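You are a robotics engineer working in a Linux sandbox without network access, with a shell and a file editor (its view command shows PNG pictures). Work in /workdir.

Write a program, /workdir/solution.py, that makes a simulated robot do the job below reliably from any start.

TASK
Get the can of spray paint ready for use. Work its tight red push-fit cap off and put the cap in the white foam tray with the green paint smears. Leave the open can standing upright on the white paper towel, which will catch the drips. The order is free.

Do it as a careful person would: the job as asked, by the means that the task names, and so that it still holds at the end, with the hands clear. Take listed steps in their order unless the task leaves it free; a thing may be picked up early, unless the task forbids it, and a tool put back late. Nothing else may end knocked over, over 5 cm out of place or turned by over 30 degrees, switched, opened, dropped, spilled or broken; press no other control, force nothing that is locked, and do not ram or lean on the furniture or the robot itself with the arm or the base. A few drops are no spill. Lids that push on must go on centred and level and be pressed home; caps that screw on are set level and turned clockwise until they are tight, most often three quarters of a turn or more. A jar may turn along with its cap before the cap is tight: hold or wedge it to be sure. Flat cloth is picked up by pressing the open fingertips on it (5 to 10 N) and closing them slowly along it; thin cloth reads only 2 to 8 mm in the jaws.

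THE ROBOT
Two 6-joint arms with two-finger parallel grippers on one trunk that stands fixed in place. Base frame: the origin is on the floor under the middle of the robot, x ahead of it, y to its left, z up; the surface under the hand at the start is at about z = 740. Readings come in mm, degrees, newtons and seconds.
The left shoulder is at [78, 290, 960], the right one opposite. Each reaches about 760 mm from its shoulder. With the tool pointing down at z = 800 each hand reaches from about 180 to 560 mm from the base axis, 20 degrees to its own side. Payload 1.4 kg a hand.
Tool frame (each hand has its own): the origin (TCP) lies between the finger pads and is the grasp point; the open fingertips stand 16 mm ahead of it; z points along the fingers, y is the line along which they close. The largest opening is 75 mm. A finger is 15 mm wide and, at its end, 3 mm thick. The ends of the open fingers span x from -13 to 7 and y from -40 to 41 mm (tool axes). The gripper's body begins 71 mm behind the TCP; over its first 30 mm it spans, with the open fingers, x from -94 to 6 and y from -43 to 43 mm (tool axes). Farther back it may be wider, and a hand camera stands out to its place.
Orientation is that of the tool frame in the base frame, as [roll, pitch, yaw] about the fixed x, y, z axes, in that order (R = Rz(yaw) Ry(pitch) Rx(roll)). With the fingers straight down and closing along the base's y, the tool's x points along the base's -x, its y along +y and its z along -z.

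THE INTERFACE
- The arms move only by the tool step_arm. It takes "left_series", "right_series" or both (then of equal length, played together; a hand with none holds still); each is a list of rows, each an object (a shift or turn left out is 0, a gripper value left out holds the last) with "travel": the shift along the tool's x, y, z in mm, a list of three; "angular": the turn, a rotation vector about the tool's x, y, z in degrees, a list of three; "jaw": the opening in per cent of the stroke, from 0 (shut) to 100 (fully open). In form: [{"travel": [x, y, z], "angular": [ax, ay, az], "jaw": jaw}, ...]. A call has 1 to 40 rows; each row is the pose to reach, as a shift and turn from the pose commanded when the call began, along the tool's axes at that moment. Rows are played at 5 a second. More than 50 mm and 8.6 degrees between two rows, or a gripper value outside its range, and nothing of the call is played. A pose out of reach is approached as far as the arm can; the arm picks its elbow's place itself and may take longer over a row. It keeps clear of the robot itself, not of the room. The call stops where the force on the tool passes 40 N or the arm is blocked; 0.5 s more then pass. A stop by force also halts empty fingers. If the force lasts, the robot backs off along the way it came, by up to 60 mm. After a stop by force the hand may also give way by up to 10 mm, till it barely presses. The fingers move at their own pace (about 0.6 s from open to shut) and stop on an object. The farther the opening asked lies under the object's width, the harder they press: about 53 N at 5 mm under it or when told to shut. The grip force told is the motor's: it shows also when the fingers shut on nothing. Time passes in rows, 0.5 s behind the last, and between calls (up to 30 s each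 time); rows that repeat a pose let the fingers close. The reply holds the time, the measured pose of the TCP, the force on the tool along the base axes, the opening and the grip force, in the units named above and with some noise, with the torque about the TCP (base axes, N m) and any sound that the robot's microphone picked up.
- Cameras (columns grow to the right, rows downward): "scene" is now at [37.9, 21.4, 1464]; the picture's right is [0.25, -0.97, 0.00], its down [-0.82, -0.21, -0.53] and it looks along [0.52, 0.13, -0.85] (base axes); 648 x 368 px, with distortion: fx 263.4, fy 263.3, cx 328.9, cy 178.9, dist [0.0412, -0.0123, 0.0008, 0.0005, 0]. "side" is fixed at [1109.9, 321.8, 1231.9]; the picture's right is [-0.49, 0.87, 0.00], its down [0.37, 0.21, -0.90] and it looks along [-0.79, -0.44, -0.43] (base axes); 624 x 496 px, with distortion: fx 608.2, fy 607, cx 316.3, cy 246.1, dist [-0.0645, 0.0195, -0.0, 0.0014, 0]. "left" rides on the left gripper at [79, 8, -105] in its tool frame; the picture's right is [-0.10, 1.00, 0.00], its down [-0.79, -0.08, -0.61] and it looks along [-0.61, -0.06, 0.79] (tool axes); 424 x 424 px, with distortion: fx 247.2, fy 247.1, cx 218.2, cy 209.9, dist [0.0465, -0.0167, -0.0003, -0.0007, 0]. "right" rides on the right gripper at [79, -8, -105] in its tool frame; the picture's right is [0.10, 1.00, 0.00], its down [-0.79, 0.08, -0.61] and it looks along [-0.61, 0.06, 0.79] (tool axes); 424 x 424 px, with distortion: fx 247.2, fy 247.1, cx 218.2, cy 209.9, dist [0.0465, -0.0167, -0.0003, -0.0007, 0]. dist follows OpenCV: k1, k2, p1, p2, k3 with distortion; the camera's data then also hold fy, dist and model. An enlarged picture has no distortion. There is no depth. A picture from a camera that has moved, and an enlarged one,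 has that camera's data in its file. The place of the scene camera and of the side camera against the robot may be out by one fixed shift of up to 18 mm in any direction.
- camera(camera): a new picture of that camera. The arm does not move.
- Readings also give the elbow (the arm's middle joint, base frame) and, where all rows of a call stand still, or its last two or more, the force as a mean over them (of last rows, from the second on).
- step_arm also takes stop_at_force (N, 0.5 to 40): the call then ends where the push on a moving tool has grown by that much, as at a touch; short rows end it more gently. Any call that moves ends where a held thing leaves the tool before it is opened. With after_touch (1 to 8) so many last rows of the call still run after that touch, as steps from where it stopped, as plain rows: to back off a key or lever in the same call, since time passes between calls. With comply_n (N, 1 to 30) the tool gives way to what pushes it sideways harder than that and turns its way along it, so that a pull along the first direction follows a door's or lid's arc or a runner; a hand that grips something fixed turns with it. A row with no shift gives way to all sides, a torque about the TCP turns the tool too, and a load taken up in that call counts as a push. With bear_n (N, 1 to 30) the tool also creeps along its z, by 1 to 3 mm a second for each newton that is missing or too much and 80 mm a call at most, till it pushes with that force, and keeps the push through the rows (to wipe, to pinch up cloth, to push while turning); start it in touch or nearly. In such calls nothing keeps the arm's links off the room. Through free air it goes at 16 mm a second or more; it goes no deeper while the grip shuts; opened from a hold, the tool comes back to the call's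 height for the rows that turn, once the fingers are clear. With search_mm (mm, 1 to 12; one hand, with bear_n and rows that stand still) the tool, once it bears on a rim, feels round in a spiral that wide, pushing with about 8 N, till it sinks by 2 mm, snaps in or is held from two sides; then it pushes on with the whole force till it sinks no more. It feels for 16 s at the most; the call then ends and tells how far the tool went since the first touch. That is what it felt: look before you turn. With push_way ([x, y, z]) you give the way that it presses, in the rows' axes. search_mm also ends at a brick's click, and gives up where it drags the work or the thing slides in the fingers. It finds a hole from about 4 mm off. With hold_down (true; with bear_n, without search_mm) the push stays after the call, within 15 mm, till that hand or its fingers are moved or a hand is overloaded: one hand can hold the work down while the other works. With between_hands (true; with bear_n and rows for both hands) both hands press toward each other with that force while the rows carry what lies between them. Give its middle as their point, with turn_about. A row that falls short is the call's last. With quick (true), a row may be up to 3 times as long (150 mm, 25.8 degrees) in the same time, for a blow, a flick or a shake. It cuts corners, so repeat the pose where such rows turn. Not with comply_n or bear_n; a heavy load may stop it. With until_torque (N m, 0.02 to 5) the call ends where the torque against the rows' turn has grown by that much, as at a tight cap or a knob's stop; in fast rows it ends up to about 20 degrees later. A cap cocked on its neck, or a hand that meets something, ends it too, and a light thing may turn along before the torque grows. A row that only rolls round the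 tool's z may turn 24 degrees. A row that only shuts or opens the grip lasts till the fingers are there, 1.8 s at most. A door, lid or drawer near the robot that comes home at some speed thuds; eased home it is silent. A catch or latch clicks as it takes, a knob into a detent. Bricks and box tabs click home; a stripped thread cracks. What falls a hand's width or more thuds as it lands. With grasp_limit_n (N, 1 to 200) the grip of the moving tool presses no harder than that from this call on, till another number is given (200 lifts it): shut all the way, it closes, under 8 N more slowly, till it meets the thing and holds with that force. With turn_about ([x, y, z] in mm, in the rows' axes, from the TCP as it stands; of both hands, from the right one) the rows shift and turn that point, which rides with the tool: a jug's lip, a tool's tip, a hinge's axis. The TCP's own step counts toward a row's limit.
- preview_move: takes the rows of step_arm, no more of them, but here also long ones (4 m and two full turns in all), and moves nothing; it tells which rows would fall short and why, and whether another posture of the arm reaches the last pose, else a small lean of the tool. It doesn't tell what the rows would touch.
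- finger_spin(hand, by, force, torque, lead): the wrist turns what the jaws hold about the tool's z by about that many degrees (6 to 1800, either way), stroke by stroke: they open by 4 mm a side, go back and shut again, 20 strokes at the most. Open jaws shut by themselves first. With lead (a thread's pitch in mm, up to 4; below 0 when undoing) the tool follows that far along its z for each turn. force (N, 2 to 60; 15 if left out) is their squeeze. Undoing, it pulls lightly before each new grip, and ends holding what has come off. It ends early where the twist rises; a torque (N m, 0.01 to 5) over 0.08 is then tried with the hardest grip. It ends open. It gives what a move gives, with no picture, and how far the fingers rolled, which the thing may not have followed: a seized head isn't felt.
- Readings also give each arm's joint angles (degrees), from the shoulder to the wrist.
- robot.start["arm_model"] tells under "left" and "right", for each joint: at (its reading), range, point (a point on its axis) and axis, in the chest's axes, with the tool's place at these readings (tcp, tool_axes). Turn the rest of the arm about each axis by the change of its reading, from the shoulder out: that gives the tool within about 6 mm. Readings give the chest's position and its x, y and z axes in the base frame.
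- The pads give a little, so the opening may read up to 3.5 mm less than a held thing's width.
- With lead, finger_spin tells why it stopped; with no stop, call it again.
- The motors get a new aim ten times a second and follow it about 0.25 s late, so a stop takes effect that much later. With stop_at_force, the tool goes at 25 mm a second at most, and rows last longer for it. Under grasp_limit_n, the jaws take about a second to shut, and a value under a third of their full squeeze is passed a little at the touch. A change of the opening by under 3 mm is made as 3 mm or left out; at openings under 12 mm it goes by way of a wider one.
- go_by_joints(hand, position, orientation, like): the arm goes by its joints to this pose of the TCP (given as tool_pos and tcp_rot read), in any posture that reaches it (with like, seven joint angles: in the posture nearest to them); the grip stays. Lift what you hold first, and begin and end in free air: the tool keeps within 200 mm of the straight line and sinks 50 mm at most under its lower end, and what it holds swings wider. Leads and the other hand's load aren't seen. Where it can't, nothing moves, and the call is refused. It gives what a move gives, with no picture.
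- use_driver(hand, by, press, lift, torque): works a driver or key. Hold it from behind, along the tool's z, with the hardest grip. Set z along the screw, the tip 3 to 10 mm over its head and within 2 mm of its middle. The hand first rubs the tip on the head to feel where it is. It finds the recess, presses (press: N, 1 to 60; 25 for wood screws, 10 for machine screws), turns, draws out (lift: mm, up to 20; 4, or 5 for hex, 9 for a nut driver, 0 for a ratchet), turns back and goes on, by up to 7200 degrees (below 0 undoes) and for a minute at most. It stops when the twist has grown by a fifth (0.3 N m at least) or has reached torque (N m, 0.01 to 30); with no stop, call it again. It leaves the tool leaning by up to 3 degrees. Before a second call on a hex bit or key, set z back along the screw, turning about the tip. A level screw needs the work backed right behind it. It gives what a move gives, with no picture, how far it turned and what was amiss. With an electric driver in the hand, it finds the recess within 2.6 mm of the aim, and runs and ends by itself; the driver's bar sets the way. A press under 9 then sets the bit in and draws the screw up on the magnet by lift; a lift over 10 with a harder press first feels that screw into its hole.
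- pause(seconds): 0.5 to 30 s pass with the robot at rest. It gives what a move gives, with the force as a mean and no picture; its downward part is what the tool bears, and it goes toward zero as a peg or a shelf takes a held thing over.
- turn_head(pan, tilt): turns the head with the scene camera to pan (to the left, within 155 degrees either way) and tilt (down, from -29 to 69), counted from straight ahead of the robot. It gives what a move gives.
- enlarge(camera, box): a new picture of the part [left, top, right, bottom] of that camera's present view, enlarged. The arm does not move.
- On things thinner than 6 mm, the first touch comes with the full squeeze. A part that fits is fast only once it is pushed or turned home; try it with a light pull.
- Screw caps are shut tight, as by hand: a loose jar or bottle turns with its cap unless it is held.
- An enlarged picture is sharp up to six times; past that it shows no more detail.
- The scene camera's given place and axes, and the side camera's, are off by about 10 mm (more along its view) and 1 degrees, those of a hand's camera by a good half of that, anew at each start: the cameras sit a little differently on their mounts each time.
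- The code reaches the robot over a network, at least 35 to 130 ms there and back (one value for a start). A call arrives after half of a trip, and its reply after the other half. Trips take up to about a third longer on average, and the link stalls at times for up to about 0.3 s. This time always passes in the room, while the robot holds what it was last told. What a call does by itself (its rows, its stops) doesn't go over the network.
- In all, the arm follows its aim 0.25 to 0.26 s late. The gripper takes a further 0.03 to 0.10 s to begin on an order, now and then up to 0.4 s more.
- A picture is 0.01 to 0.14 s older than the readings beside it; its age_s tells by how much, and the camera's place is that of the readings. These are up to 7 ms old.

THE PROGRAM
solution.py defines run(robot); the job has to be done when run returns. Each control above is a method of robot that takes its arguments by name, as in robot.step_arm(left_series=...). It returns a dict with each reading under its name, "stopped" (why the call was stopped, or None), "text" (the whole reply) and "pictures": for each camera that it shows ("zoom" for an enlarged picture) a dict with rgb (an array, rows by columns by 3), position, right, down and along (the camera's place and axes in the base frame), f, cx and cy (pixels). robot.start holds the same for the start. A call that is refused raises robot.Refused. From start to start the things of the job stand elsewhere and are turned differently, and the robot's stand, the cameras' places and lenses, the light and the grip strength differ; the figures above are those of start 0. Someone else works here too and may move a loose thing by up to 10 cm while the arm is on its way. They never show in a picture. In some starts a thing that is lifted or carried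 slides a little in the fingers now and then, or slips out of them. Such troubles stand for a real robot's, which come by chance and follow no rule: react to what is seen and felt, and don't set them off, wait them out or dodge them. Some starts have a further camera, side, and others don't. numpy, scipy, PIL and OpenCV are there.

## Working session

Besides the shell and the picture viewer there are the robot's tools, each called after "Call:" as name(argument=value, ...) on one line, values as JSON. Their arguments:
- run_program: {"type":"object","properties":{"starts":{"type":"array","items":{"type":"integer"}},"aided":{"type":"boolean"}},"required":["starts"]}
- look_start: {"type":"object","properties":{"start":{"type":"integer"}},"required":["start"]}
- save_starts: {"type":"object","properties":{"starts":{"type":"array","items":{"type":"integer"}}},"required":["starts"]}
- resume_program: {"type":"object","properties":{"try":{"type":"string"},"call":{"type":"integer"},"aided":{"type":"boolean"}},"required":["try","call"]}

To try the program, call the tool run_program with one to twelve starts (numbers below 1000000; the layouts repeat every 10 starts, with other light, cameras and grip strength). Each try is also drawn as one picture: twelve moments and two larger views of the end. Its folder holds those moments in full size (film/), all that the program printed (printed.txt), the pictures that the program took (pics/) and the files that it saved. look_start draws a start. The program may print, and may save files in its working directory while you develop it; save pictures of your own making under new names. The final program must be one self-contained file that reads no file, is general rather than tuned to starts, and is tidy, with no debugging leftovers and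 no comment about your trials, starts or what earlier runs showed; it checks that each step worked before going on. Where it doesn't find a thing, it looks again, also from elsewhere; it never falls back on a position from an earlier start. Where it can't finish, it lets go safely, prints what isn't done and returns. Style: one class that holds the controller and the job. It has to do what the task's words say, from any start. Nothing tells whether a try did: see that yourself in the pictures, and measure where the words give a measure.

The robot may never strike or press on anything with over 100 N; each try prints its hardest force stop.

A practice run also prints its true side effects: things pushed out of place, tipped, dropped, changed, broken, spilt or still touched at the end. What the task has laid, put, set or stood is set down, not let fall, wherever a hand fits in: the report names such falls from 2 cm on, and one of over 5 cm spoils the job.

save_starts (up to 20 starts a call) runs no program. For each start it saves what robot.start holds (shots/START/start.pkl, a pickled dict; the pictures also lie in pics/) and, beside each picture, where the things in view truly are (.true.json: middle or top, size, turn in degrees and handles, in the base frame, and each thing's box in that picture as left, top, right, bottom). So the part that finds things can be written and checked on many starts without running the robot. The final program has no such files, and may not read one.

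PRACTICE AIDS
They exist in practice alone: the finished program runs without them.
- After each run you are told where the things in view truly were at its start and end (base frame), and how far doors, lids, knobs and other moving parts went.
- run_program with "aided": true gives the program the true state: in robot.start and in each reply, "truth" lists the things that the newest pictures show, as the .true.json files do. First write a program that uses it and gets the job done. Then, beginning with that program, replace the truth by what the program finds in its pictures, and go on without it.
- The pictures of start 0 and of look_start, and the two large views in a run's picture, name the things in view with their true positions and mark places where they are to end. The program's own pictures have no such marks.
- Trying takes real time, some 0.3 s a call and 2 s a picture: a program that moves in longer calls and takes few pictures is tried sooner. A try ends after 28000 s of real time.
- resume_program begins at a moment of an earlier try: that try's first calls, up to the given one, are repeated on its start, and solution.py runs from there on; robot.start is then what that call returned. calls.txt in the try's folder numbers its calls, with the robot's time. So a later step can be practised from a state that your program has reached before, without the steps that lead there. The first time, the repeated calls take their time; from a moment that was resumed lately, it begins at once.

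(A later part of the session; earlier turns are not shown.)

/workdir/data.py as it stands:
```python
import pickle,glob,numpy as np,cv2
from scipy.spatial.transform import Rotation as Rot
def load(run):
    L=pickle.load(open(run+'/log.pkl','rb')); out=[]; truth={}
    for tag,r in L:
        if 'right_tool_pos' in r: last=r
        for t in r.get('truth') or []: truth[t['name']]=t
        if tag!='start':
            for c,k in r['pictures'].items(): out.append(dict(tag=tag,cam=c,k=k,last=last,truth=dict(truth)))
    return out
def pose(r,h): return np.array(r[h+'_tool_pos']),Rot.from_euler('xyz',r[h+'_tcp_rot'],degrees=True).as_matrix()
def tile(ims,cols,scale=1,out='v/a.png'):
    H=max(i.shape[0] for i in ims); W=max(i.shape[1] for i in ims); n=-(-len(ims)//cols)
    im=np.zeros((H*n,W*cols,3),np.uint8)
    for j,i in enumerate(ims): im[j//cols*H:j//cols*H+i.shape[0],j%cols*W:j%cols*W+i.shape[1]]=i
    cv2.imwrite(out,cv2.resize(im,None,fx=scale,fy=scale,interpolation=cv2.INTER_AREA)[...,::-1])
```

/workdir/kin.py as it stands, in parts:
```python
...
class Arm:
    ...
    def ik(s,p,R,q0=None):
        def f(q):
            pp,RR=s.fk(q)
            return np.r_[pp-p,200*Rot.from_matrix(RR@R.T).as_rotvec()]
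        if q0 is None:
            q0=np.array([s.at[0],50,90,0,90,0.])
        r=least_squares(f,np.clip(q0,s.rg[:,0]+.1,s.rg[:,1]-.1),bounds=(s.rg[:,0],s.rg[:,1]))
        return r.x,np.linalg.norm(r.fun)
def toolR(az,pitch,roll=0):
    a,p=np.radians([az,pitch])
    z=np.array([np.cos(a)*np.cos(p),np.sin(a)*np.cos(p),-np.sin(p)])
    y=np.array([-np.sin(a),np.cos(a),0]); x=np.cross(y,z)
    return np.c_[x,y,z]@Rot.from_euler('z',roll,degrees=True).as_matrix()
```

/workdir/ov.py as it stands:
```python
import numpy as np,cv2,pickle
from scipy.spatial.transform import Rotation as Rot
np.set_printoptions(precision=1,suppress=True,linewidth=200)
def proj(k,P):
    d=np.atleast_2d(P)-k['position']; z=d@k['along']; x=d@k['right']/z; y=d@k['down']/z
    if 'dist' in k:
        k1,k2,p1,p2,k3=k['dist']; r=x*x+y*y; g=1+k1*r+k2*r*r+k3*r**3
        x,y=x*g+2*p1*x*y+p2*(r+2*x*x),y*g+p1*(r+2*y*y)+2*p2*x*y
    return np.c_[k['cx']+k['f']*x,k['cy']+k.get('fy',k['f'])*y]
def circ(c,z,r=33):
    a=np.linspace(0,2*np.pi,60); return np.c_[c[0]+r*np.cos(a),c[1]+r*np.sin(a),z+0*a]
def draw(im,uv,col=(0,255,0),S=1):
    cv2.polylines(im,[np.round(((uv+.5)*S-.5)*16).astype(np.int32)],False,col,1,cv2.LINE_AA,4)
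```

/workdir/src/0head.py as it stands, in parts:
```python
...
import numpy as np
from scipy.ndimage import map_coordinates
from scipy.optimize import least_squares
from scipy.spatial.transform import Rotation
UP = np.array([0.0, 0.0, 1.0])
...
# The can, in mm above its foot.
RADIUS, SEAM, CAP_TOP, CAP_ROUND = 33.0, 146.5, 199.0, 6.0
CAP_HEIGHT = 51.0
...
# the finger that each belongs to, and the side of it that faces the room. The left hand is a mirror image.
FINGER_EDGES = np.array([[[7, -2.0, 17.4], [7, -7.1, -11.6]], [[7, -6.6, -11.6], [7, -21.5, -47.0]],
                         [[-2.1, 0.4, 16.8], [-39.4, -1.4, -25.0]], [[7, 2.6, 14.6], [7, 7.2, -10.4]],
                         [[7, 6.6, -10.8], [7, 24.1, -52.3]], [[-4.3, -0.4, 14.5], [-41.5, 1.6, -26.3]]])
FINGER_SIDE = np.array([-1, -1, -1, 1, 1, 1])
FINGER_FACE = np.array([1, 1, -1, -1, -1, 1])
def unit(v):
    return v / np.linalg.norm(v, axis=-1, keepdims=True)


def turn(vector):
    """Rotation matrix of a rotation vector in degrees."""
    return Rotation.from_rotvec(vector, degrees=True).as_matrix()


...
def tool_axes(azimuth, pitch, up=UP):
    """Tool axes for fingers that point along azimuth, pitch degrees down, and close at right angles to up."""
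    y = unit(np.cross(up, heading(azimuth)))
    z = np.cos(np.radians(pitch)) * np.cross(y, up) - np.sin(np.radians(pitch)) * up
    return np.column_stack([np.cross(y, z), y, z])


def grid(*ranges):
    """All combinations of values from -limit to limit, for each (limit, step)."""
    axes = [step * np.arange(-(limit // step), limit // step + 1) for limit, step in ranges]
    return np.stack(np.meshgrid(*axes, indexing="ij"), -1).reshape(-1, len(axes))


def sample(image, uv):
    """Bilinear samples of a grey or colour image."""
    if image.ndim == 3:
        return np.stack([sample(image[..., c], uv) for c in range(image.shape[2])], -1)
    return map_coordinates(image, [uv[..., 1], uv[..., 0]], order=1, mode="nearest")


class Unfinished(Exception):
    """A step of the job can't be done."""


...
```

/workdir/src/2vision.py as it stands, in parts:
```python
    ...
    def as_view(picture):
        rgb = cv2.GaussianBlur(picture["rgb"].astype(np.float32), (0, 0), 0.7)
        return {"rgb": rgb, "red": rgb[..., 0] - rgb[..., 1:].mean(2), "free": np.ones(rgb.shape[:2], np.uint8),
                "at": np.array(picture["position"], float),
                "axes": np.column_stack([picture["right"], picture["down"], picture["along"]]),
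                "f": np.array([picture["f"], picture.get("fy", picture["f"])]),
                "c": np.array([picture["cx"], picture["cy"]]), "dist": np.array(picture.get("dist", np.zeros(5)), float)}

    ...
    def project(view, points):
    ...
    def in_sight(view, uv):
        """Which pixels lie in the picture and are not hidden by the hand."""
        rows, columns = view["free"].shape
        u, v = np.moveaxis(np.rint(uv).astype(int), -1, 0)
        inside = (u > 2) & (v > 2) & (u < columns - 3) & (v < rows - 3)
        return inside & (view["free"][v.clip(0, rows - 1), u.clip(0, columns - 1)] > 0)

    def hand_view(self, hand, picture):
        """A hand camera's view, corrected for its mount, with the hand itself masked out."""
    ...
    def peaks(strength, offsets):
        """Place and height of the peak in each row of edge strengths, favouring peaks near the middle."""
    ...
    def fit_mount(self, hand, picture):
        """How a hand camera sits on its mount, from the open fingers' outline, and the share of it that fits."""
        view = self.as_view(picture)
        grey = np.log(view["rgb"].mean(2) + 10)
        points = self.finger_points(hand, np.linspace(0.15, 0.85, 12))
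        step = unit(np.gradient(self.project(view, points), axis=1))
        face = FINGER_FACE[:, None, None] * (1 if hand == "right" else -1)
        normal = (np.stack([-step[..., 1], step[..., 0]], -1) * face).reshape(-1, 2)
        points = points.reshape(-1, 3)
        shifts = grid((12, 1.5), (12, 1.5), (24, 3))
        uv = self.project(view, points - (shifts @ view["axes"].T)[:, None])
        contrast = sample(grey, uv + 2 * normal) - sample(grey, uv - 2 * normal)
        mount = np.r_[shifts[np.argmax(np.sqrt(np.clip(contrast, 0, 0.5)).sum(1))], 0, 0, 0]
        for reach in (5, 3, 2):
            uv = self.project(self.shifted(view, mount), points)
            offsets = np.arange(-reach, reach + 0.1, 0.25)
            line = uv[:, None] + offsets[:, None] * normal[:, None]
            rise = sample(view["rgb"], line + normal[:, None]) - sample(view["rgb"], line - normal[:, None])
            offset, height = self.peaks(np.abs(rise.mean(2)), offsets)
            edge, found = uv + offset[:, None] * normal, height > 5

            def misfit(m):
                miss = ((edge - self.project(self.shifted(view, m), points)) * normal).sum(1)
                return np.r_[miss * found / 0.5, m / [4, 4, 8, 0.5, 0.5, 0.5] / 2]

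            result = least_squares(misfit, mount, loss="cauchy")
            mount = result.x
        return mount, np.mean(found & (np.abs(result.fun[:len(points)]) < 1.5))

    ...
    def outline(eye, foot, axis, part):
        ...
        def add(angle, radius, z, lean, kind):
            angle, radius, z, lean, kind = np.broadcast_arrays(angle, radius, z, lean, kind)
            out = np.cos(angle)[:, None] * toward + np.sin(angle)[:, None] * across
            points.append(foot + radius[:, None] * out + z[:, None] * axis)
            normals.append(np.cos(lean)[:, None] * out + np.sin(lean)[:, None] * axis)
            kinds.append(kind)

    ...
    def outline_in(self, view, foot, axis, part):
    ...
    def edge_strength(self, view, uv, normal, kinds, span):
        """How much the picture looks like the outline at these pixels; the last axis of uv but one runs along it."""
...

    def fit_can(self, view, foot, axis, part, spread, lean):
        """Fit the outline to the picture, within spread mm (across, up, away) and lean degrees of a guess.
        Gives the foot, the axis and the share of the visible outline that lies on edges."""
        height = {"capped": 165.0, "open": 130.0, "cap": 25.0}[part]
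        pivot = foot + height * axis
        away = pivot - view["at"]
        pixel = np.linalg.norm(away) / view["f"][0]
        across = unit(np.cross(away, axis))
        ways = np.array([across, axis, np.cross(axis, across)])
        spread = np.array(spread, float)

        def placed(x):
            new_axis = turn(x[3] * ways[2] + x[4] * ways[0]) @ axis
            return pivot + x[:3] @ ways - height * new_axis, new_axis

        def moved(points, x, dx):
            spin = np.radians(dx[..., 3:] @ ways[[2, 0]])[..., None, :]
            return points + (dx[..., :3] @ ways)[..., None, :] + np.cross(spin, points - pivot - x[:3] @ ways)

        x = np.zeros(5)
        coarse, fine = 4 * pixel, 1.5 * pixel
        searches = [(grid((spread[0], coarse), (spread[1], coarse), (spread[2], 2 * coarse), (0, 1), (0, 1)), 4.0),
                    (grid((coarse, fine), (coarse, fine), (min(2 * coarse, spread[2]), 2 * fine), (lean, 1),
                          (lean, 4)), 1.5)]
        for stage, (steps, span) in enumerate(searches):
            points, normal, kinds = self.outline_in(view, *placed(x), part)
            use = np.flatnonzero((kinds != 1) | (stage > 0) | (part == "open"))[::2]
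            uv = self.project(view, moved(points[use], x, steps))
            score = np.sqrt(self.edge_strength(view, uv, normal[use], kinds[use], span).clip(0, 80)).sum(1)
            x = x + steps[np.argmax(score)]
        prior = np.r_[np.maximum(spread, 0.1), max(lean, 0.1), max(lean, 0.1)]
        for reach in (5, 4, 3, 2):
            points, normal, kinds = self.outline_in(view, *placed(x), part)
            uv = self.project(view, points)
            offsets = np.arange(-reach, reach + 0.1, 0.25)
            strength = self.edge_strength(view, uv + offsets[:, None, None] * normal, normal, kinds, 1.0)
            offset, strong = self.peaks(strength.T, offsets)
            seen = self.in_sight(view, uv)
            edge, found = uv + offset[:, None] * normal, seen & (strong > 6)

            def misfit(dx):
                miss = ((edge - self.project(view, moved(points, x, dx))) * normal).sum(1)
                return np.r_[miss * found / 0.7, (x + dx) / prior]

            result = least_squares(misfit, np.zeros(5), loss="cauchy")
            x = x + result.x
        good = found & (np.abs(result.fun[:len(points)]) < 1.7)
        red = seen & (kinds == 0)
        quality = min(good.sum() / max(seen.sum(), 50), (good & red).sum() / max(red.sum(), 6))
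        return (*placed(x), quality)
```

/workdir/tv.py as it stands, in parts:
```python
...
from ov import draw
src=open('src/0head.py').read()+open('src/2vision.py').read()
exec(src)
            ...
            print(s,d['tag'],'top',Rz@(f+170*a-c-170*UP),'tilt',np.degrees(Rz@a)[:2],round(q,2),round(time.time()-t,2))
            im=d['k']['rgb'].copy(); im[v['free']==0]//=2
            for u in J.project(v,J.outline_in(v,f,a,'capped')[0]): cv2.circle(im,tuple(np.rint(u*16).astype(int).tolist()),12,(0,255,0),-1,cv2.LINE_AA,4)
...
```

View /workdir/v/a.png

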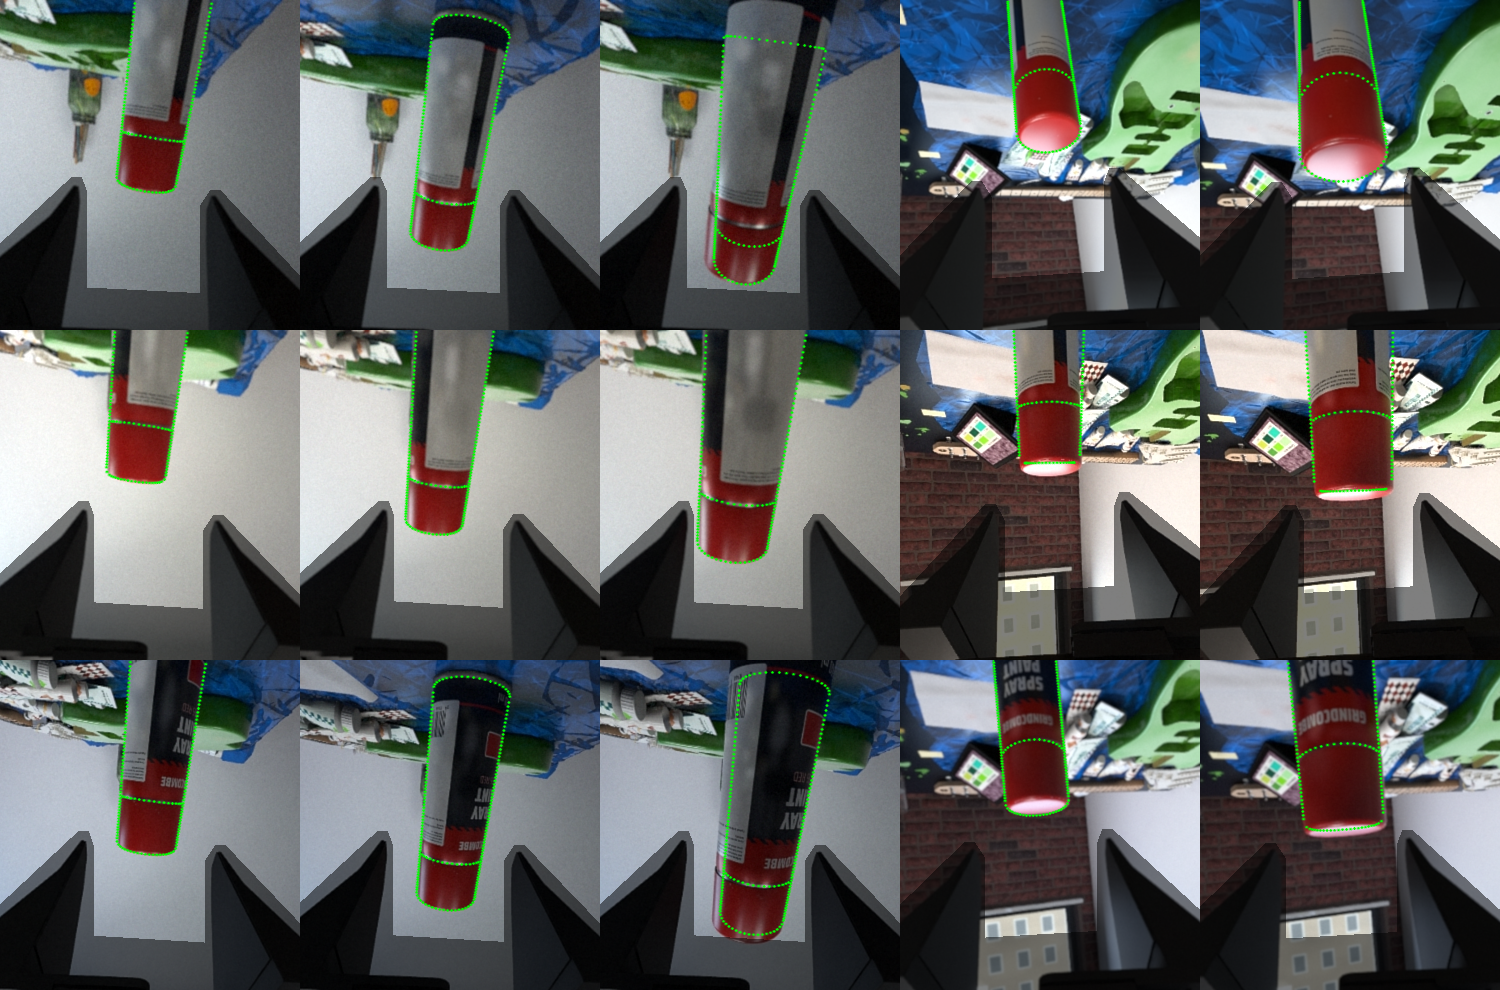

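```bash
cd /workdir; python3 - <<'E'
import re
s=open('src/0head.py').read()
a=s.index('FINGER_EDGES = '); b=s.index('FINGER_SIDE')
s=s[:a]+'''FINGER_EDGES = np.array([[[7.1, -2.3, 17.4], [7.1, -7.4, -11.6]], [[7.3, -6.9, -11.6], [7.2, -21.8, -47.0]],
                         [[-2.1, 0.1, 16.8], [-39.4, -1.7, -25.0]], [[6.9, 2.3, 14.6], [6.8, 6.9, -10.4]],
                         [[6.9, 6.3, -10.8], [7.0, 23.8, -52.3]], [[-4.3, -0.7, 14.5], [-41.5, 1.3, -26.3]]])
'''+s[b:]
a=s.index('def sample'); b=s.index('class Unfinished')
s=s[:a]+'''def sample(image, uv):
    """Bilinear samples of a grey or colour image."""
    flat = uv.reshape(-1, 2)
    padded = np.zeros((len(flat) // 1000 + 1, 1000, 2), np.float32)
    padded.reshape(-1, 2)[:len(flat)] = flat
    values = cv2.remap(image, padded, None, cv2.INTER_LINEAR, borderMode=cv2.BORDER_REPLICATE)
    return values.reshape(-1, *image.shape[2:])[:len(flat)].reshape(uv.shape[:-1] + image.shape[2:])


'''+s[b:]
s=s.replace('from scipy.ndimage import map_coordinates\n','')
open('src/0head.py','w').write(s)
s=open('src/2vision.py').read()
s=s.replace('m / [4, 4, 8, 0.5, 0.5, 0.5] / 2]','m / [5, 5, 10, 0.4, 0.4, 0.4]]')
s=s.replace('''            result = least_squares(misfit, mount, loss="cauchy")''','''            result = least_squares(misfit, mount)''')
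s=s.replace('''                return np.r_[miss * found / 0.5, m /''','''                return np.r_[found * soft(miss / 0.5), m /''')
a=s.index('    def fit_can')
s=s[:a]+'''    def fit_can(self, view, foot, axis, part, spread, lean):
        """Fit the outline to the picture, within about spread mm (across, up, away) and lean degrees of a guess.
        Gives the foot, the axis and the share of the visible outline that lies on edges."""
        height = {"capped": 165.0, "open": 130.0, "cap": 25.0}[part]
        pivot = foot + height * axis
        pixel = np.linalg.norm(pivot - view["at"]) / view["f"][0]
        across = unit(np.cross(pivot - view["at"], axis))
        ways = np.array([across, axis, np.cross(axis, across)])
        limit = np.maximum(np.r_[spread, lean, lean], 0.1)

        def placed(x):
            new_axis = turn(x[3:] @ ways[[2, 0]]) @ axis
            return pivot + x[:3] @ ways - height * new_axis, new_axis

        def moved(points, x, dx):
            spin = np.radians(dx[..., 3:] @ ways[[2, 0]])[..., None, :]
            return points + (dx[..., :3] @ ways)[..., None, :] + np.cross(spin, points - pivot - x[:3] @ ways)

        def scores(x, steps, span):
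            points, normal, kinds = (a[::2] for a in self.outline_in(view, *placed(x), part))
            uv = self.project(view, moved(points, x, steps))
            strength = np.sqrt(self.edge_strength(view, uv, normal, kinds, span).clip(0, 50) / 50)
            weight = np.array([1.0, 0.4, 1.5])[kinds]
            unseen = ~self.in_sight(view, uv)
            return (strength + 0.5 * unseen) @ weight / weight.sum() - 0.02 * (((x + steps) / limit) ** 2).sum(1)

        def refine(x):
            for reach in (4, 3, 2, 2):
                points, normal, kinds = self.outline_in(view, *placed(x), part)
                uv = self.project(view, points)
                offsets = np.arange(-reach, reach + 0.1, 0.25)
                strength = self.edge_strength(view, uv + offsets[:, None, None] * normal, normal, kinds, 1.0)
                offset, strong = self.peaks(strength.T, offsets)
                seen = self.in_sight(view, uv)
                edge, found = uv + offset[:, None] * normal, seen & (strong > 6)

                def misfit(dx):
                    miss = ((edge - self.project(view, moved(points, x, dx))) * normal).sum(1)
                    return np.r_[found * soft(miss / 0.7), 2 * (x + dx) / limit]

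                result = least_squares(misfit, np.zeros(5), max_nfev=15)
                x = x + result.x
            good = found & (np.abs(result.fun[:len(points)]) < soft(1.7))
            red = seen & (kinds != 1)
            return x, (good.sum() / max(seen.sum(), 50) + (good & red).sum() / max(red.sum(), 12)) / 2

        random = np.random.default_rng(0)
        starts = random.uniform(-1, 1, (20000, 5)) * limit
        starts = starts[np.argsort(-scores(np.zeros(5), starts, 5.0))]
        width = np.minimum([4 * pixel, 5 * pixel, 10 * pixel, 3, 5], limit)
        fits = []
        while len(fits) < 6 and len(starts):
            x = starts[0]
            starts = starts[np.abs((starts - x)[:, :3] / width[:3]).max(1) > 1.2]
            for span, scale in ((3.0, 1.0), (2.0, 0.5), (1.5, 0.25)):
                steps = random.normal(size=(1200, 5)) * width * scale
                steps[0] = 0
                x = x + steps[np.argmax(scores(x, steps, span))]
            fits.append(refine(x))
        x, quality = max(fits, key=lambda fit: fit[1] + scores(fit[0], np.zeros((1, 5)), 1.5)[0])
        return (*placed(x), quality)

'''
open('src/2vision.py','w').write(s)
s=open('src/0head.py').read()
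s=s.replace('def grid(','''def soft(miss):
    """A residual whose square grows only slowly for outliers."""
    return np.sign(miss) * np.sqrt(np.log1p(np.square(miss)))


def grid(''')
open('src/0head.py','w').write(s)
s=open('tv.py').read()
s=s.replace("ims=[]\n","ims=[];RES=[]\n")
s=s.replace("            im=d['k']['rgb'].copy()","""            P,n,kd=J.outline_in(v,f,a,'capped'); uv=J.project(v,P); o=np.arange(-3,3.1,.25)
            of,st=J.peaks(J.edge_strength(v,uv+o[:,None,None]*n,n,kd,1.).T,o); ok=(st>15)&J.in_sight(v,uv)
            if q>.8: RES+=[(d['tag'],z,k,e) for z,k,e in zip(((P-f)@a)[ok],kd[ok],(of*np.linalg.norm(P-v['at'],axis=1)/v['f'][0])[ok])]
            im=d['k']['rgb'].copy()""")
s+='''
for tag in('bodyR','capL','zcan'):
    R=np.array([r[1:] for r in RES if r[0]==tag]); e=[-1,2,20,50,80,110,131,147,160,175,190,195,197.5,200]
    print(tag,[(a,round(float(np.median(R[(R[:,0]>a)&(R[:,0]<=b)&(R[:,1]<2),2])),2)) for a,b in zip(e,e[1:])],np.median(R[R[:,1]==2,2]))
'''
open('tv.py','w').write(s)
E
python3 tv.py 1 2>&1 | grep -v -i warn | awk '{printf "%s%s", $0, (NR%2?"  |  ":"\n")}' | tr -s ' '
```

```text
 return _methods._mean(a, axis=axis, dtype=dtype, | ret = ret.dtype.type(ret / rcount)
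0 left [ 1.2 -0. -0. -0. -0.4 0.2] 1.0 park [ 0.2 1.4 0.4 -0. -0.1 0. ] 0.94 0.11 | 0 right [ 0.4 0. -0. 0. -0.1 0.1] 1.0 park [ 0.6 -0.2 -1.3 -0.1 -0.2 -0.1] 0.94 0.1
0 zcan top [30.5 3.1 0. ] tilt [ 0. -0.1] 0.75 0.93 | 0 bodyR top [ 3. 8.6 18. ] tilt [-3.9 -1.3] 0.97 0.89
0 bodyR top [-0. 3.5 18.8] tilt [-4.1 -1.5] 0.98 0.8 | 0 bodyR top [-1.1 0.3 16. ] tilt [-3.2 -1.1] 0.96 0.93
0 capL top [ 8.9 -2.9 9.5] tilt [-3.5 -0.5] 0.86 0.8 | 0 capL top [ 6.6 -4.2 8.8] tilt [-3.8 -0.7] 0.89 0.94
1 left [-0.6 0.1 -0.1 0.1 0.2 -0.1] 1.0 park [ 0.5 -0. 1. -0.1 -0.1 0. ] 0.9 0.08 | 1 right [-0.4 0.2 -0. 0.1 0.1 -0. ] 1.0 park [ 2.2 0.5 -0.4 -0.5 -0.3 0.2] 0.99 0.08
1 zcan top [11.3 8.8 -0. ] tilt [-0. -0.] 0.87 0.79 | 1 bodyR top [ 2.3 11.6 15.5] tilt [-2.6 -4. ] 0.96 0.89
1 bodyR top [-0. 4.2 16.5] tilt [-2.8 -4. ] 0.98 0.95 | 1 bodyR top [-1.3 1.6 15.8] tilt [-4.9 -4.4] 0.9 0.84
1 capL top [ 9.1 -0.3 -3.2] tilt [0.7 2.7] 0.84 0.87 | 1 capL top [ 4. -2.7 -1.1] tilt [-6.7 1.4] 0.8 0.94
2 left [-0. 0.1 0.1 0.1 0. -0. ] 1.0 park [-0.1 -0.6 0.4 -0.1 0. -0. ] 0.93 0.09 | 2 right [ 0.1 0.2 -0.1 0.1 -0. 0.1] 1.0 park [ 0.4 -0.8 0.1 -0.4 -0.2 0.2] 0.99 0.08
2 zcan top [12.3 3.6 0. ] tilt [0.1 0. ] 0.77 0.79 | 2 bodyR top [ 3.6 8.3 22.4] tilt [-4.2 -0.6] 0.9 0.86
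2 bodyR top [ 1.4 7.8 22.6] tilt [-3.8 -0.8] 0.93 0.89 | 2 bodyR top [ 1.7 6.8 21.2] tilt [-5.3 -1.2] 0.92 0.85
2 capL top [18.9 -0.7 5.1] tilt [ 0.6 -0.8] 0.83 0.94 | 2 capL top [12.7 -3.6 6.8] tilt [-0.9 -0.7] 0.77 0.83
3 left [ 0.4 0.1 -0. 0. -0.1 0. ] 1.0 park [ 0.5 0.9 0.4 -0.1 -0.1 0. ] 0.94 0.1 | 3 right [ 1. 0.2 -0.1 0.1 -0.3 0.2] 1.0 park [ 0.2 -0.9 -1.1 -0.2 -0.3 0.1] 0.96 0.09
3 zcan top [9.2 3.1 0. ] tilt [0. 0.1] 0.89 0.78 | 3 bodyR top [ 4.5 20.2 29. ] tilt [-5.4 2.8] 0.97 0.86
3 bodyR top [ 0.9 20.5 28.2] tilt [-4.6 2.6] 0.93 0.83 | 3 bodyR top [ 1.1 21. 25.3] tilt [-4.1 2.6] 0.94 0.89
3 capL top [ 2.4 11.5 -8.7] tilt [ 1.3 -2.8] 0.91 0.86 | 3 capL top [ 2.5 5.1 -7.4] tilt [ 1.3 -2.5] 0.88 0.82
4 left [ 1.1 0.1 -0.1 0.1 -0.4 0.2] 1.0 park [ 0.4 0.8 0.7 -0.1 -0.1 0. ] 0.94 0.09 | 4 right [-0.4 0.1 -0. 0.1 0.2 -0. ] 1.0 park [ 0.1 -1.3 -0.3 -0.4 -0.2 0.3] 0.94 0.09
4 zcan top [-1.3 13.9 -0. ] tilt [-0. -0.1] 0.9 0.88 | 4 bodyR top [ 16.4 -7.4 -22.6] tilt [-0.8 -2.5] 0.95 0.86
4 bodyR top [ 17.7 -8.4 -21.4] tilt [ 0.3 -2.2] 0.96 0.83 | 4 bodyR top [ 15. -10.1 -19. ] tilt [ 1.1 -2.2] 0.96 0.91
4 capL top [ 9.8 -2.4 3.2] tilt [-3.5 -1.6] 0.88 0.86 | 4 capL top [ 6.9 -2.4 2. ] tilt [-2.7 -1.6] 0.9 0.9
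5 left [ 0.7 0.1 0. 0. -0.3 0.1] 1.0 park [ 0.2 -0.6 0.1 -0.2 -0.1 0.1] 0.93 0.09 | 5 right [ 0.1 0.2 0. 0.1 -0. 0. ] 1.0 park [-0.2 -0.8 0.5 -0.1 -0.1 0.1] 0.97 0.09
5 zcan top [ 17.7 -17.2 -0. ] tilt [-0. -0.1] 0.6 1.01 | 5 bodyR top [ 3.7 5.4 15.3] tilt [-4.4 -2.7] 0.99 0.86
5 bodyR top [ 1.8 2.9 15.6] tilt [-3.2 -2.9] 0.91 0.92 | 5 bodyR top [ 1.1 1.6 15.5] tilt [-5. -3.3] 0.91 1.01
5 capL top [13.1 -4. -1.5] tilt [-4.4 1.2] 0.83 0.99 | 5 capL top [ 7.4 -2.4 0.6] tilt [-4.6 1.3] 0.87 0.87
6 left [ 0.7 -0. 0. 0. -0.2 0.1] 1.0 park [ 0.2 0.5 0.4 -0.1 -0. 0.1] 0.93 0.09 | 6 right [ 0.1 0.1 -0. 0.1 -0.1 0.1] 1.0 park [ 0. -1.6 -0.7 -0.2 -0.1 0.2] 0.96 0.08
6 zcan top [ 0.4 3.2 -0. ] tilt [-0.1 -0. ] 0.83 0.92 | 6 bodyR top [6.3 0. 3.6] tilt [-2.5 -3.9] 0.96 0.91
6 bodyR top [ 5.9 -2.8 3.7] tilt [-1.4 -4. ] 0.89 1.04 | 6 bodyR top [ 4. -2.3 3.7] tilt [-1.6 -4. ] 0.9 0.96
6 capL top [ 9.8 0.7 -5.2] tilt [0.2 1.5] 0.85 0.92 | 6 capL top [ 5.7 -1. -4.1] tilt [-4.1 0.8] 0.8 0.9
7 left [ 0.2 -0. -0. 0. -0.1 0. ] 1.0 park [ 0.2 -1.2 0.8 -0. -0.1 -0. ] 0.9 0.09 | 7 right [0. 0.2 0. 0.1 0. 0. ] 1.0 park [ 0.6 0. 0.8 -0.3 -0.2 0.1] 0.96 0.1
7 zcan top [ -0.2 -26.1 -0. ] tilt [ 0. -0.] 0.91 0.89 | 7 bodyR top [10.6 -5.8 -9.4] tilt [-1.5 -2.2] 0.97 0.94
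7 bodyR top [10.5 -9.5 -9. ] tilt [ 0.1 -2. ] 0.93 0.86 | 7 bodyR top [10.8 -7.4 -5.5] tilt [-2.4 -2.7] 0.9 0.98
7 capL top [10.9 1.9 0.1] tilt [-7.7 -0.4] 0.83 0.91 | 7 capL top [8. 0.3 1. ] tilt [-6.4 -0.3] 0.79 0.89
8 left [-0.5 0. -0.2 -0. 0.2 -0.1] 1.0 park [ 0.1 -1.2 1. -0.2 -0. 0.1] 0.86 0.09 | 8 right [ 0.6 0.2 -0. 0.1 -0.2 0.1] 1.0 park [ 0.2 -0.7 1.4 -0.3 -0.2 0.1] 0.96 0.09
8 zcan top [ 7.7 1.5 -0. ] tilt [ 0. -0.1] 0.54 1.03 | 8 bodyR top [ 0.7 6.6 19.9] tilt [-3.4 -1.6] 0.99 0.87
8 bodyR top [-1.9 6.4 20.7] tilt [-3.8 -1.6] 0.99 0.84 | 8 bodyR top [-2.9 6.6 17.8] tilt [-3.1 -1.5] 0.93 0.92
8 capL top [11.6 -2.8 5. ] tilt [-5.8 0.7] 0.88 0.91 | 8 capL top [ 7.3 -3.2 5.1] tilt [-4.7 1.1] 0.87 0.98
9 left [-0.3 0.1 -0.1 0. 0.1 -0. ] 1.0 park [0.3 0.3 0.9 0. 0. 0.1] 0.97 0.09 | 9 right [ 0.4 0.3 -0. 0.1 -0.2 0.1] 1.0 park [ 0.8 1.3 -0.3 0. -0. -0.2] 0.96 0.1
9 zcan top [ 4.9 -0.8 -0. ] tilt [-0. -0.2] 0.73 0.86 | 9 bodyR top [ 11.5 -8.2 -15.1] tilt [-1.4 1.3] 0.96 0.83
9 bodyR top [ 11.1 -8.8 -13.5] tilt [-0.2 1.4] 0.97 0.8 | 9 bodyR top [ 9.8 -7.8 -12.5] tilt [0.7 1.4] 0.96 0.88
9 capL top [ 9.4 -5.7 24.2] tilt [-6. 1.] 0.9 0.89 | 9 capL top [10. -7.5 17.3] tilt [-1.9 0.7] 0.86 0.85
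bodyR [(-1, 0.01), (2, 0.0), (20, 0.21), (50, 0.09), (80, -0.0), (110, -0.1), (131, -0.68), (147, -0.1), (160, -0.3), (175, -0.45), (190, -0.52), (195, 0.23), (197.5, 0.61)] -0.24364766246630074 | capL [(-1, 0.5), (2, 0.09), (20, -0.05), (50, 0.12), (80, 0.02), (110, -0.19), (131, -0.0), (147, 0.04), (160, -0.17), (175, -0.4), (190, -0.5), (195, 0.28), (197.5, -0.0)] -0.04430800307204377
zcan [(-1, 0.04), (2, -0.67), (20, -0.5), (50, -0.4), (80, -0.34), (110, -0.27), (131, -0.12), (147, 0.03), (160, -0.1), (175, -0.32), (190, -0.37), (195, -0.02), (197.5, nan)] -0.1543734290133341 | 
```

```bash
cd /workdir; cat > clear.py <<'E'
from kin import *
from scipy.spatial import cKDTree
rng=np.random.default_rng(0)
def hull(V,n=2500):
    V=np.array(V,float); i=rng.integers(len(V),size=(n,3)); w=rng.dirichlet([.6]*3,n); return (V[i]*w[...,None]).sum(1)
def box(x,y,z): return [(a,b,c) for a in x for b in y for c in z]
def grip(g):
    P=[]
    for s in(-1,1):
        P.append(hull([(7,s*g,16),(-5,s*g,16),(7,s*(g+3),16),(7,s*(g+7),-11),(-28,s*g,-11),(-28,s*(g+7),-11),(7,s*g,-11)],800))
        P.append(hull([(7,s*(g+7),-11),(-28,s*g,-11),(-28,s*(g+7),-11),(7,s*g,-11)]+box((7,-72),(s*g,s*(g+26)),(-52,))+box((7,-94),(s*g,s*(g+28)),(-66,))))
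    P.append(hull(box((-94,9),(-48,48),(-62,-101))))
    P.append(hull(box((-80,-10),(-33,33),(-101,-240))))
    P.append(hull(box((66,92),(-21,21),(-92,-118)),500)); P.append(hull(box((79,),(-8,8),(-105,))+box((-10,),(-8,8),(-150,)),300))
    return np.vstack(P)
if __name__=='__main__':
  for pr,H in((15,105),(10,105),(15,95)):
    A=cKDTree(grip(33)@toolR(0,pr).T+[0,0,H]); B=grip(37.5)
    print('holder pitch',pr,'H',H,' daz: 70 80 90 100 110 120 140')
    for pl in(20,35,45,55,65,80):
        print('  ',pl,[int(A.query(B@toolR(-d,pl).T+[0,0,178])[0].min()) for d in(70,80,90,100,110,120,140)])
  st=pickle.load(open('shots/0/start.pkl','rb')); np.set_printoptions(precision=0,suppress=True,linewidth=200)
  Rr,L=Arm(st,'right'),Arm(st,'left')
  for c in((516,10),(560,50),(540,110),(600,60)):
    print(c,'R',[(az,int(Rr.ik(np.array([*c,845]),toolR(az,12),np.array([30,50,90,0,90,0.]))[1])) for az in(40,50,60,70,80,90)])
    for pl in (35,45,55,65): print('   L',pl,[(az,int(max(L.ik(np.array([*c,z]),toolR(az,pl),np.array([30,50,90,0,90,0.]))[1] for z in(915,990)))) for az in(-20,-30,-40,-50,-60,-70)])
E
python3 clear.py
```

```text
holder pitch 15 H 105  daz: 70 80 90 100 110 120 140
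   20 [0, 0, 0, 0, 0, 0, 0]
   35 [0, 0, 0, 0, 0, 0, 0]
   45 [0, 0, 0, 0, 0, 0, 0]
   55 [0, 0, 0, 0, 0, 0, 0]
   65 [0, 0, 0, 0, 0, 0, 0]
   80 [0, 0, 0, 0, 0, 0, 0]
holder pitch 10 H 105  daz: 70 80 90 100 110 120 140
   20 [0, 0, 0, 0, 0, 0, 1]
   35 [0, 0, 0, 0, 0, 0, 1]
   45 [0, 0, 0, 0, 0, 0, 0]
   55 [0, 0, 0, 0, 0, 0, 0]
   65 [0, 1, 0, 0, 0, 0, 0]
   80 [0, 0, 0, 0, 0, 0, 0]
holder pitch 15 H 95  daz: 70 80 90 100 110 120 140
   20 [0, 0, 0, 0, 0, 0, 0]
   35 [0, 0, 0, 0, 0, 0, 0]
   45 [0, 0, 0, 0, 0, 0, 0]
   55 [0, 0, 0, 0, 0, 0, 0]
   65 [0, 0, 0, 0, 0, 0, 0]
   80 [0, 0, 0, 0, 0, 0, 0]
(516, 10) R [(40, 0), (50, 0), (60, 0), (70, 0), (80, 0), (90, 0)]
   L 35 [(-20, 0), (-30, 0), (-40, 0), (-50, 0), (-60, 0), (-70, 0)]
   L 45 [(-20, 0), (-30, 0), (-40, 0), (-50, 0), (-60, 0), (-70, 0)]
   L 55 [(-20, 0), (-30, 0), (-40, 0), (-50, 0), (-60, 0), (-70, 0)]
   L 65 [(-20, 10), (-30, 9), (-40, 9), (-50, 10), (-60, 13), (-70, 17)]
(560, 50) R [(40, 0), (50, 0), (60, 0), (70, 0), (80, 0), (90, 0)]
   L 35 [(-20, 0), (-30, 0), (-40, 0), (-50, 0), (-60, 0), (-70, 0)]
   L 45 [(-20, 0), (-30, 0), (-40, 0), (-50, 0), (-60, 0), (-70, 0)]
   L 55 [(-20, 0), (-30, 0), (-40, 0), (-50, 0), (-60, 3), (-70, 10)]
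   L 65 [(-20, 19), (-30, 19), (-40, 20), (-50, 22), (-60, 25), (-70, 30)]
(540, 110) R [(40, 0), (50, 0), (60, 0), (70, 0), (80, 0), (90, 0)]
   L 35 [(-20, 0), (-30, 0), (-40, 0), (-50, 0), (-60, 0), (-70, 0)]
   L 45 [(-20, 0), (-30, 0), (-40, 0), (-50, 0), (-60, 0), (-70, 0)]
   L 55 [(-20, 0), (-30, 0), (-40, 0), (-50, 0), (-60, 0), (-70, 0)]
   L 65 [(-20, 0), (-30, 0), (-40, 0), (-50, 0), (-60, 4), (-70, 8)]
(600, 60) R [(40, 0), (50, 0), (60, 0), (70, 0), (80, 0), (90, 0)]
   L 35 [(-20, 0), (-30, 0), (-40, 0), (-50, 0), (-60, 0), (-70, 0)]
   L 45 [(-20, 0), (-30, 0), (-40, 0), (-50, 0), (-60, 0), (-70, 10)]
   L 55 [(-20, 10), (-30, 10), (-40, 12), (-50, 16), (-60, 22), (-70, 29)]
   L 65 [(-20, 37), (-30, 37), (-40, 38), (-50, 41), (-60, 44), (-70, 48)]
```

```bash
cd /workdir; cat > clear2.py <<'E'
from clear import *
B=grip(37.5)
for pr,H in((15,105),(15,90),(8,105),(8,95),(0,110)):
    G=grip(33)@toolR(0,pr).T+[0,0,H]; A=cKDTree(G)
    print('holder pitch',pr,'H',H,'lowest',int(G[:,2].min()),' daz: 120 130 140 150 160 170 180')
    for pl in(5,20,35,50,65):
        print('  ',pl,[int(A.query(B@toolR(-d,pl).T+[0,0,178])[0].min()) for d in(120,130,140,150,160,170,180)])
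st=pickle.load(open('shots/0/start.pkl','rb')); np.set_printoptions(precision=0,suppress=True,linewidth=200)
Rr,L=Arm(st,'right'),Arm(st,'left')
def e(A,p,az,pl,back):
    R=toolR(az,pl); r=[A.ik(np.array(p)-b*R[:,2]+[0,0,u],R,np.array([20,50,90,0,90,0.])) for b,u in back]
    return az,int(max(x[1] for x in r))
for c in((480,30),(516,10),(560,50),(540,110),(600,60)):
    print(c,'R',[e(Rr,[*c,845],az,8,((0,0),(130,30))) for az in(50,60,70,80,90,100)],Rr.ik(np.array([*c,845]),toolR(80,8),np.array([20,50,90,0,90,0.]))[0])
    for pl in (20,35,50): print('   L',pl,[e(L,[*c,918],az,pl,((0,0),(0,70),(130,0))) for az in(-60,-70,-80,-90,-100,-110)],L.ik(np.array([*c,918]),toolR(-90,pl),np.array([20,50,90,0,90,0.]))[0])
E
python3 clear2.py
```

```text
holder pitch 15 H 105 lowest 39  daz: 120 130 140 150 160 170 180
   5 [0, 0, 0, 0, 0, 0, 3]
   20 [0, 0, 0, 0, 0, 0, 4]
   35 [0, 0, 0, 0, 0, 0, 4]
   50 [0, 0, 0, 0, 0, 0, 4]
   65 [0, 0, 0, 0, 0, 1, 5]
holder pitch 15 H 90 lowest 24  daz: 120 130 140 150 160 170 180
   5 [0, 0, 0, 0, 0, 4, 10]
   20 [0, 0, 0, 0, 0, 5, 11]
   35 [0, 0, 0, 1, 1, 5, 11]
   50 [0, 0, 0, 0, 2, 5, 11]
   65 [0, 0, 0, 0, 2, 7, 12]
holder pitch 8 H 105 lowest 26  daz: 120 130 140 150 160 170 180
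   5 [0, 1, 2, 3, 2, 6, 11]
   20 [0, 1, 3, 2, 1, 6, 11]
   35 [1, 2, 3, 1, 2, 7, 12]
   50 [2, 2, 1, 0, 2, 7, 12]
   65 [1, 0, 1, 2, 3, 7, 12]
holder pitch 8 H 95 lowest 16  daz: 120 130 140 150 160 170 180
   5 [4, 5, 5, 5, 6, 11, 16]
   20 [5, 6, 5, 4, 6, 11, 17]
   35 [5, 5, 5, 3, 7, 12, 18]
   50 [3, 5, 4, 4, 7, 12, 17]
   65 [0, 4, 3, 5, 8, 12, 18]
holder pitch 0 H 110 lowest 17  daz: 120 130 140 150 160 170 180
   5 [5, 6, 7, 6, 7, 11, 16]
   20 [6, 7, 6, 5, 6, 11, 16]
   35 [7, 7, 6, 3, 7, 12, 17]
   50 [8, 6, 4, 4, 8, 12, 17]
   65 [8, 6, 3, 6, 8, 12, 17]
(480, 30) R [(50, 0), (60, 0), (70, 0), (80, 0), (90, 0), (100, 1)] [ 24.  48. 112. -55.  35. -12.]
   L 20 [(-60, 0), (-70, 0), (-80, 0), (-90, 0), (-100, 12), (-110, 44)] [ 17.  33.  96.  12.  26. -48.]
   L 35 [(-60, 0), (-70, 0), (-80, 0), (-90, 0), (-100, 7), (-110, 36)] [ 21.  35.  83.  35.  40. -57.]
   L 50 [(-60, 0), (-70, 0), (-80, 0), (-90, 0), (-100, 13), (-110, 35)] [ 25.  39.  69.  52.  54. -59.]
(516, 10) R [(50, 0), (60, 0), (70, 0), (80, 0), (90, 0), (100, 13)] [ 20.  51. 104. -49.  31. -14.]
   L 20 [(-60, 0), (-70, 0), (-80, 0), (-90, 0), (-100, 15), (-110, 48)] [ 18.  41.  82.  16.  27. -46.]
   L 35 [(-60, 0), (-70, 0), (-80, 0), (-90, 0), (-100, 16), (-110, 46)] [ 21.  45.  67.  41.  40. -56.]
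   L 50 [(-60, 0), (-70, 0), (-80, 0), (-90, 6), (-100, 27), (-110, 49)] [ 25.  52.  47.  61.  55. -58.]
(560, 50) R [(50, 0), (60, 0), (70, 0), (80, 0), (90, 0), (100, 13)] [ 22.  59.  85. -40.  33. -12.]
   L 20 [(-60, 0), (-70, 0), (-80, 0), (-90, 3), (-100, 37), (-110, 72)] [ 12.  51.  63.  36.  23. -58.]
   L 35 [(-60, 0), (-70, 0), (-80, 0), (-90, 9), (-100, 39), (-110, 69)] [ 16.  57.  44.  58.  38. -64.]
   L 50 [(-60, 0), (-70, 0), (-80, 10), (-90, 26), (-100, 47), (-110, 69)] [ 20.  69.  14.  80.  53. -65.]
(540, 110) R [(50, 0), (60, 0), (70, 0), (80, 0), (90, 0), (100, 0)] [ 29.  61.  82. -41.  40. -10.]
   L 20 [(-60, 0), (-70, 0), (-80, 0), (-90, 16), (-100, 48), (-110, 80)] [  6.  48.  67.  49.  21. -73.]
   L 35 [(-60, 0), (-70, 0), (-80, 0), (-90, 13), (-100, 43), (-110, 71)] [  9.  49.  58.  60.  36. -74.]
   L 50 [(-60, 0), (-70, 0), (-80, 0), (-90, 21), (-100, 43), (-110, 64)] [ 14.  52.  46.  71.  51. -72.]
(600, 60) R [(50, 0), (60, 0), (70, 0), (80, 0), (90, 0), (100, 23)] [ 22.  68.  67. -30.  33. -13.]
   L 20 [(-60, 0), (-70, 0), (-80, 0), (-90, 19), (-100, 55), (-110, 90)] [ 10.  68.  30.  55.  22. -62.]
   L 35 [(-60, 0), (-70, 0), (-80, 7), (-90, 29), (-100, 59), (-110, 89)] [ 14.  73.  14.  71.  37. -64.]
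   L 50 [(-60, 10), (-70, 19), (-80, 30), (-90, 46), (-100, 67), (-110, 89)] [ 17.  70.  14.  75.  52. -64.]
```

```bash
cd /workdir; python3 - <<'E'
s=open('src/0head.py').read()
s=s.replace('RADIUS, SEAM, CAP_TOP, CAP_ROUND = 33.0, 146.5, 199.0, 6.0','RADIUS, SEAM, CAP_TOP, CAP_ROUND, CAP_TAPER = 32.9, 146.5, 199.0, 4.5, 0.6')
open('src/0head.py','w').write(s)
s=open('src/2vision.py').read()
s=s.replace('''            out = np.cos(angle)[:, None] * toward + np.sin(angle)[:, None] * across
''','''            radius = radius - CAP_TAPER * np.clip(z - (0 if part == "cap" else SEAM), 0, None) / CAP_HEIGHT
            out = np.cos(angle)[:, None] * toward + np.sin(angle)[:, None] * across
''')
open('src/2vision.py','w').write(s)
E
cat > src/1motion.py <<'E'
    def __init__(self, robot):
        self.robot = robot
        self.now = robot.start
        self.mount = {"left": np.zeros(6), "right": np.zeros(6)}

    # ---------------------------------------------------------------- readings and moves

    def call(self, control, **arguments):
        reply = getattr(self.robot, control)(**arguments)
        if "left_tool_pos" in reply:
            self.now = reply
        return reply

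    def pose(self, hand):
        axes = Rotation.from_euler("xyz", self.now[hand + "_tcp_rot"], degrees=True).as_matrix()
        return np.array(self.now[hand + "_tool_pos"], float), axes

    def gap(self, hand):
        return self.now[hand + "_finger_gap"]

    def force(self, hand):
        return np.array(self.now[hand + "_contact_force"], float)

    def from_tool(self, hand, points):
        position, axes = self.pose(hand)
        return position + np.asarray(points, float) @ axes.T

    def picture(self, camera):
        return self.call("camera", camera=camera)["pictures"][camera]

    def move(self, goals, speed=150.0, jaw=None, rest=0, **options):
        """Move hands in a straight line to {hand: (position, axes)}, easing in and out."""
        steps = {}
        for hand, (position, axes) in goals.items():
            here, own = self.pose(hand)
            steps[hand] = own.T @ (position - here), Rotation.from_matrix(own.T @ axes).as_rotvec(degrees=True)
        seconds = max(max(np.linalg.norm(shift) / speed, np.linalg.norm(spin) / min(speed / 4, 25))
                      for shift, spin in steps.values())
        count = int(np.clip(np.ceil(5 * seconds) + 1, 1, 40 - rest))
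        share = np.arange(1, count + 1) / count
        share = np.r_[share - 0.6 * np.sin(2 * np.pi * share) / (2 * np.pi), np.ones(rest)]
        grip = {} if jaw is None else {"jaw": jaw}
        series = {hand + "_series": [{"travel": (s * shift).tolist(), "angular": (s * spin).tolist(), **grip}
                                     for s in share] for hand, (shift, spin) in steps.items()}
        return self.call("step_arm", **series, **options)

    def shift(self, hand, by, **options):
        position, axes = self.pose(hand)
        return self.move({hand: (position + by, axes)}, **options)

    def set_jaw(self, hand, jaw, **options):
        return self.call("step_arm", **{hand + "_series": [{"jaw": jaw}] * 3}, **options)

E
cat > dev.py <<'E'


import pickle
np.set_printoptions(precision=1, suppress=True, linewidth=220)
class Dev(SprayCanJob):
    def __init__(s, robot):
        s.log=[('start',robot.start)]; s.truth={}; s.tag=''; s.out=open('dev.txt','w'); s.n=0; s.side0=robot.start['pictures'].get('side')
        s.note(robot.start)
        super().__init__(robot)
    def note(s,r):
        for t in r.get('truth') or []: s.truth[t['name']]=t
    def say(s,*a): print(*a,file=s.out,flush=True)
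    def call(s,control,**a):
        r=super().call(control,**a); s.n+=1; s.note(r); s.log.append((s.tag,r))
        if 'left_tool_pos' in r and control!='turn_head':
            hs=[h for h in('left','right') if h+'_series' in a or a.get('hand')==h or s.now[h+'_gripper_force']>5]
            s.say(s.n,s.tag,'t',r['t'],*['| %s %s %s F%s T%s g%.1f/%.0f'%(h[0].upper(),np.array(r[h+'_tool_pos']),np.array(r[h+'_tcp_rot']).round(),np.array(r[h+'_contact_force']).round(),np.array(r[h+'_torque']),r[h+'_finger_gap'],r[h+'_gripper_force']) for h in hs],r['stopped'] or '',*[k+':'+str(v) for k,v in r.items() if k not in s.log[0][1] and 'joints allow' not in k])
        return r
    def tr(s):
        s.say('    truth',[(k,v['centre'],v.get('tilt'),v.get('yaw')) for k,v in s.truth.items() if k in('lid','spray can')])
    def peek(s,P,half=200,cam='side'):
        k=s.side0 if cam=='side' else s.picture(cam)
        if k is None: return
        v=s.as_view(k); u=s.project(v,P); h=half*k['f']/np.linalg.norm(np.array(P)-v['at']); H,W=k['rgb'].shape[:2]
        s.call('enlarge',camera=cam,box=[int(max(0,u[0]-h*1.3)),int(max(0,u[1]-h)),int(min(W,u[0]+h*1.3)),int(min(H,u[1]+h))]); s.tr()
    def dump(s): pickle.dump(s.log,open('log.pkl','wb'))
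E
cat > e3.py <<'E'
def approach(J,h,foot,az,pitch,H,backs,depth=0):
    axis=UP; spread,lean=(45,45,30),8
    for back,up in backs:
        R=tool_axes(az,pitch,axis); g=foot+H*axis
        fw=np.cross(R[:,1],axis)
        J.tag='appr'
        J.move({h:(g-fw*back+axis*up,R)},speed=150 if back>100 else 60)
        v=J.hand_view(h,J.picture(h))
        foot,axis,q=J.fit_can(v,foot,axis,'capped',spread,lean); spread,lean=(12,12,12),4
        p,R=J.pose(h); J.say('   fit',foot+H*axis,np.degrees(axis[:2]),round(q,2),'in tool',R.T@(foot+H*axis-p))
    R=tool_axes(az,pitch,axis); g=foot+H*axis-np.cross(R[:,1],axis)*depth
    J.tag='in'; J.move({h:(g,R)},speed=50)
    p,R=J.pose(h); J.say('   left over',R.T@(g-p))
    J.picture(h)
    return foot,axis
def run(robot):
    J=Dev(robot)
    try:
        J.move({'left':(np.array([280,430,1030]),tool_axes(20,80)),'right':(np.array([280,-430,1030]),tool_axes(-20,80))})
        J.call('turn_head',pan=0,tilt=55)
        for h in('left','right'): J.mount[h],q=J.fit_mount(h,J.picture(h)); J.say(h,J.mount[h],q)
        J.picture('scene'); c=np.array(J.truth['spray can']['centre']); c[2]=740
        J.move({'right':(np.array([430,-250,1000]),tool_axes(60,20))})
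        approach(J,'right',c,85,8,100,((130,65),(85,25),(50,8)),2)
        J.tag='grip'; J.set_jaw('right',0); J.picture('right'); J.peek(c+[0,0,130])
        J.move({'left':(np.array([470,250,1030]),tool_axes(-60,40))})
        approach(J,'left',c,-88,25,178,((120,25),(80,8),(50,0)),2)
        J.peek(c+[0,0,130]); J.peek(c+[0,0,130],cam='scene')
        J.tag='grip'; J.set_jaw('left',0); J.picture('left'); J.peek(c+[0,0,130])
        for i in range(10):
            J.tag='pull'
            pl,Rl=J.pose('left')
            r=J.call('step_arm',left_series=[{'travel':(Rl.T@UP*t).tolist()} for t in (4,8,8,8)])
            J.peek(c+[0,0,130])
            if r['stopped']: J.say(r['text']); break
    finally: J.dump()
E
cat src/0head.py src/1motion.py src/2vision.py dev.py e3.py > solution.py
```

```text
(no output)
```

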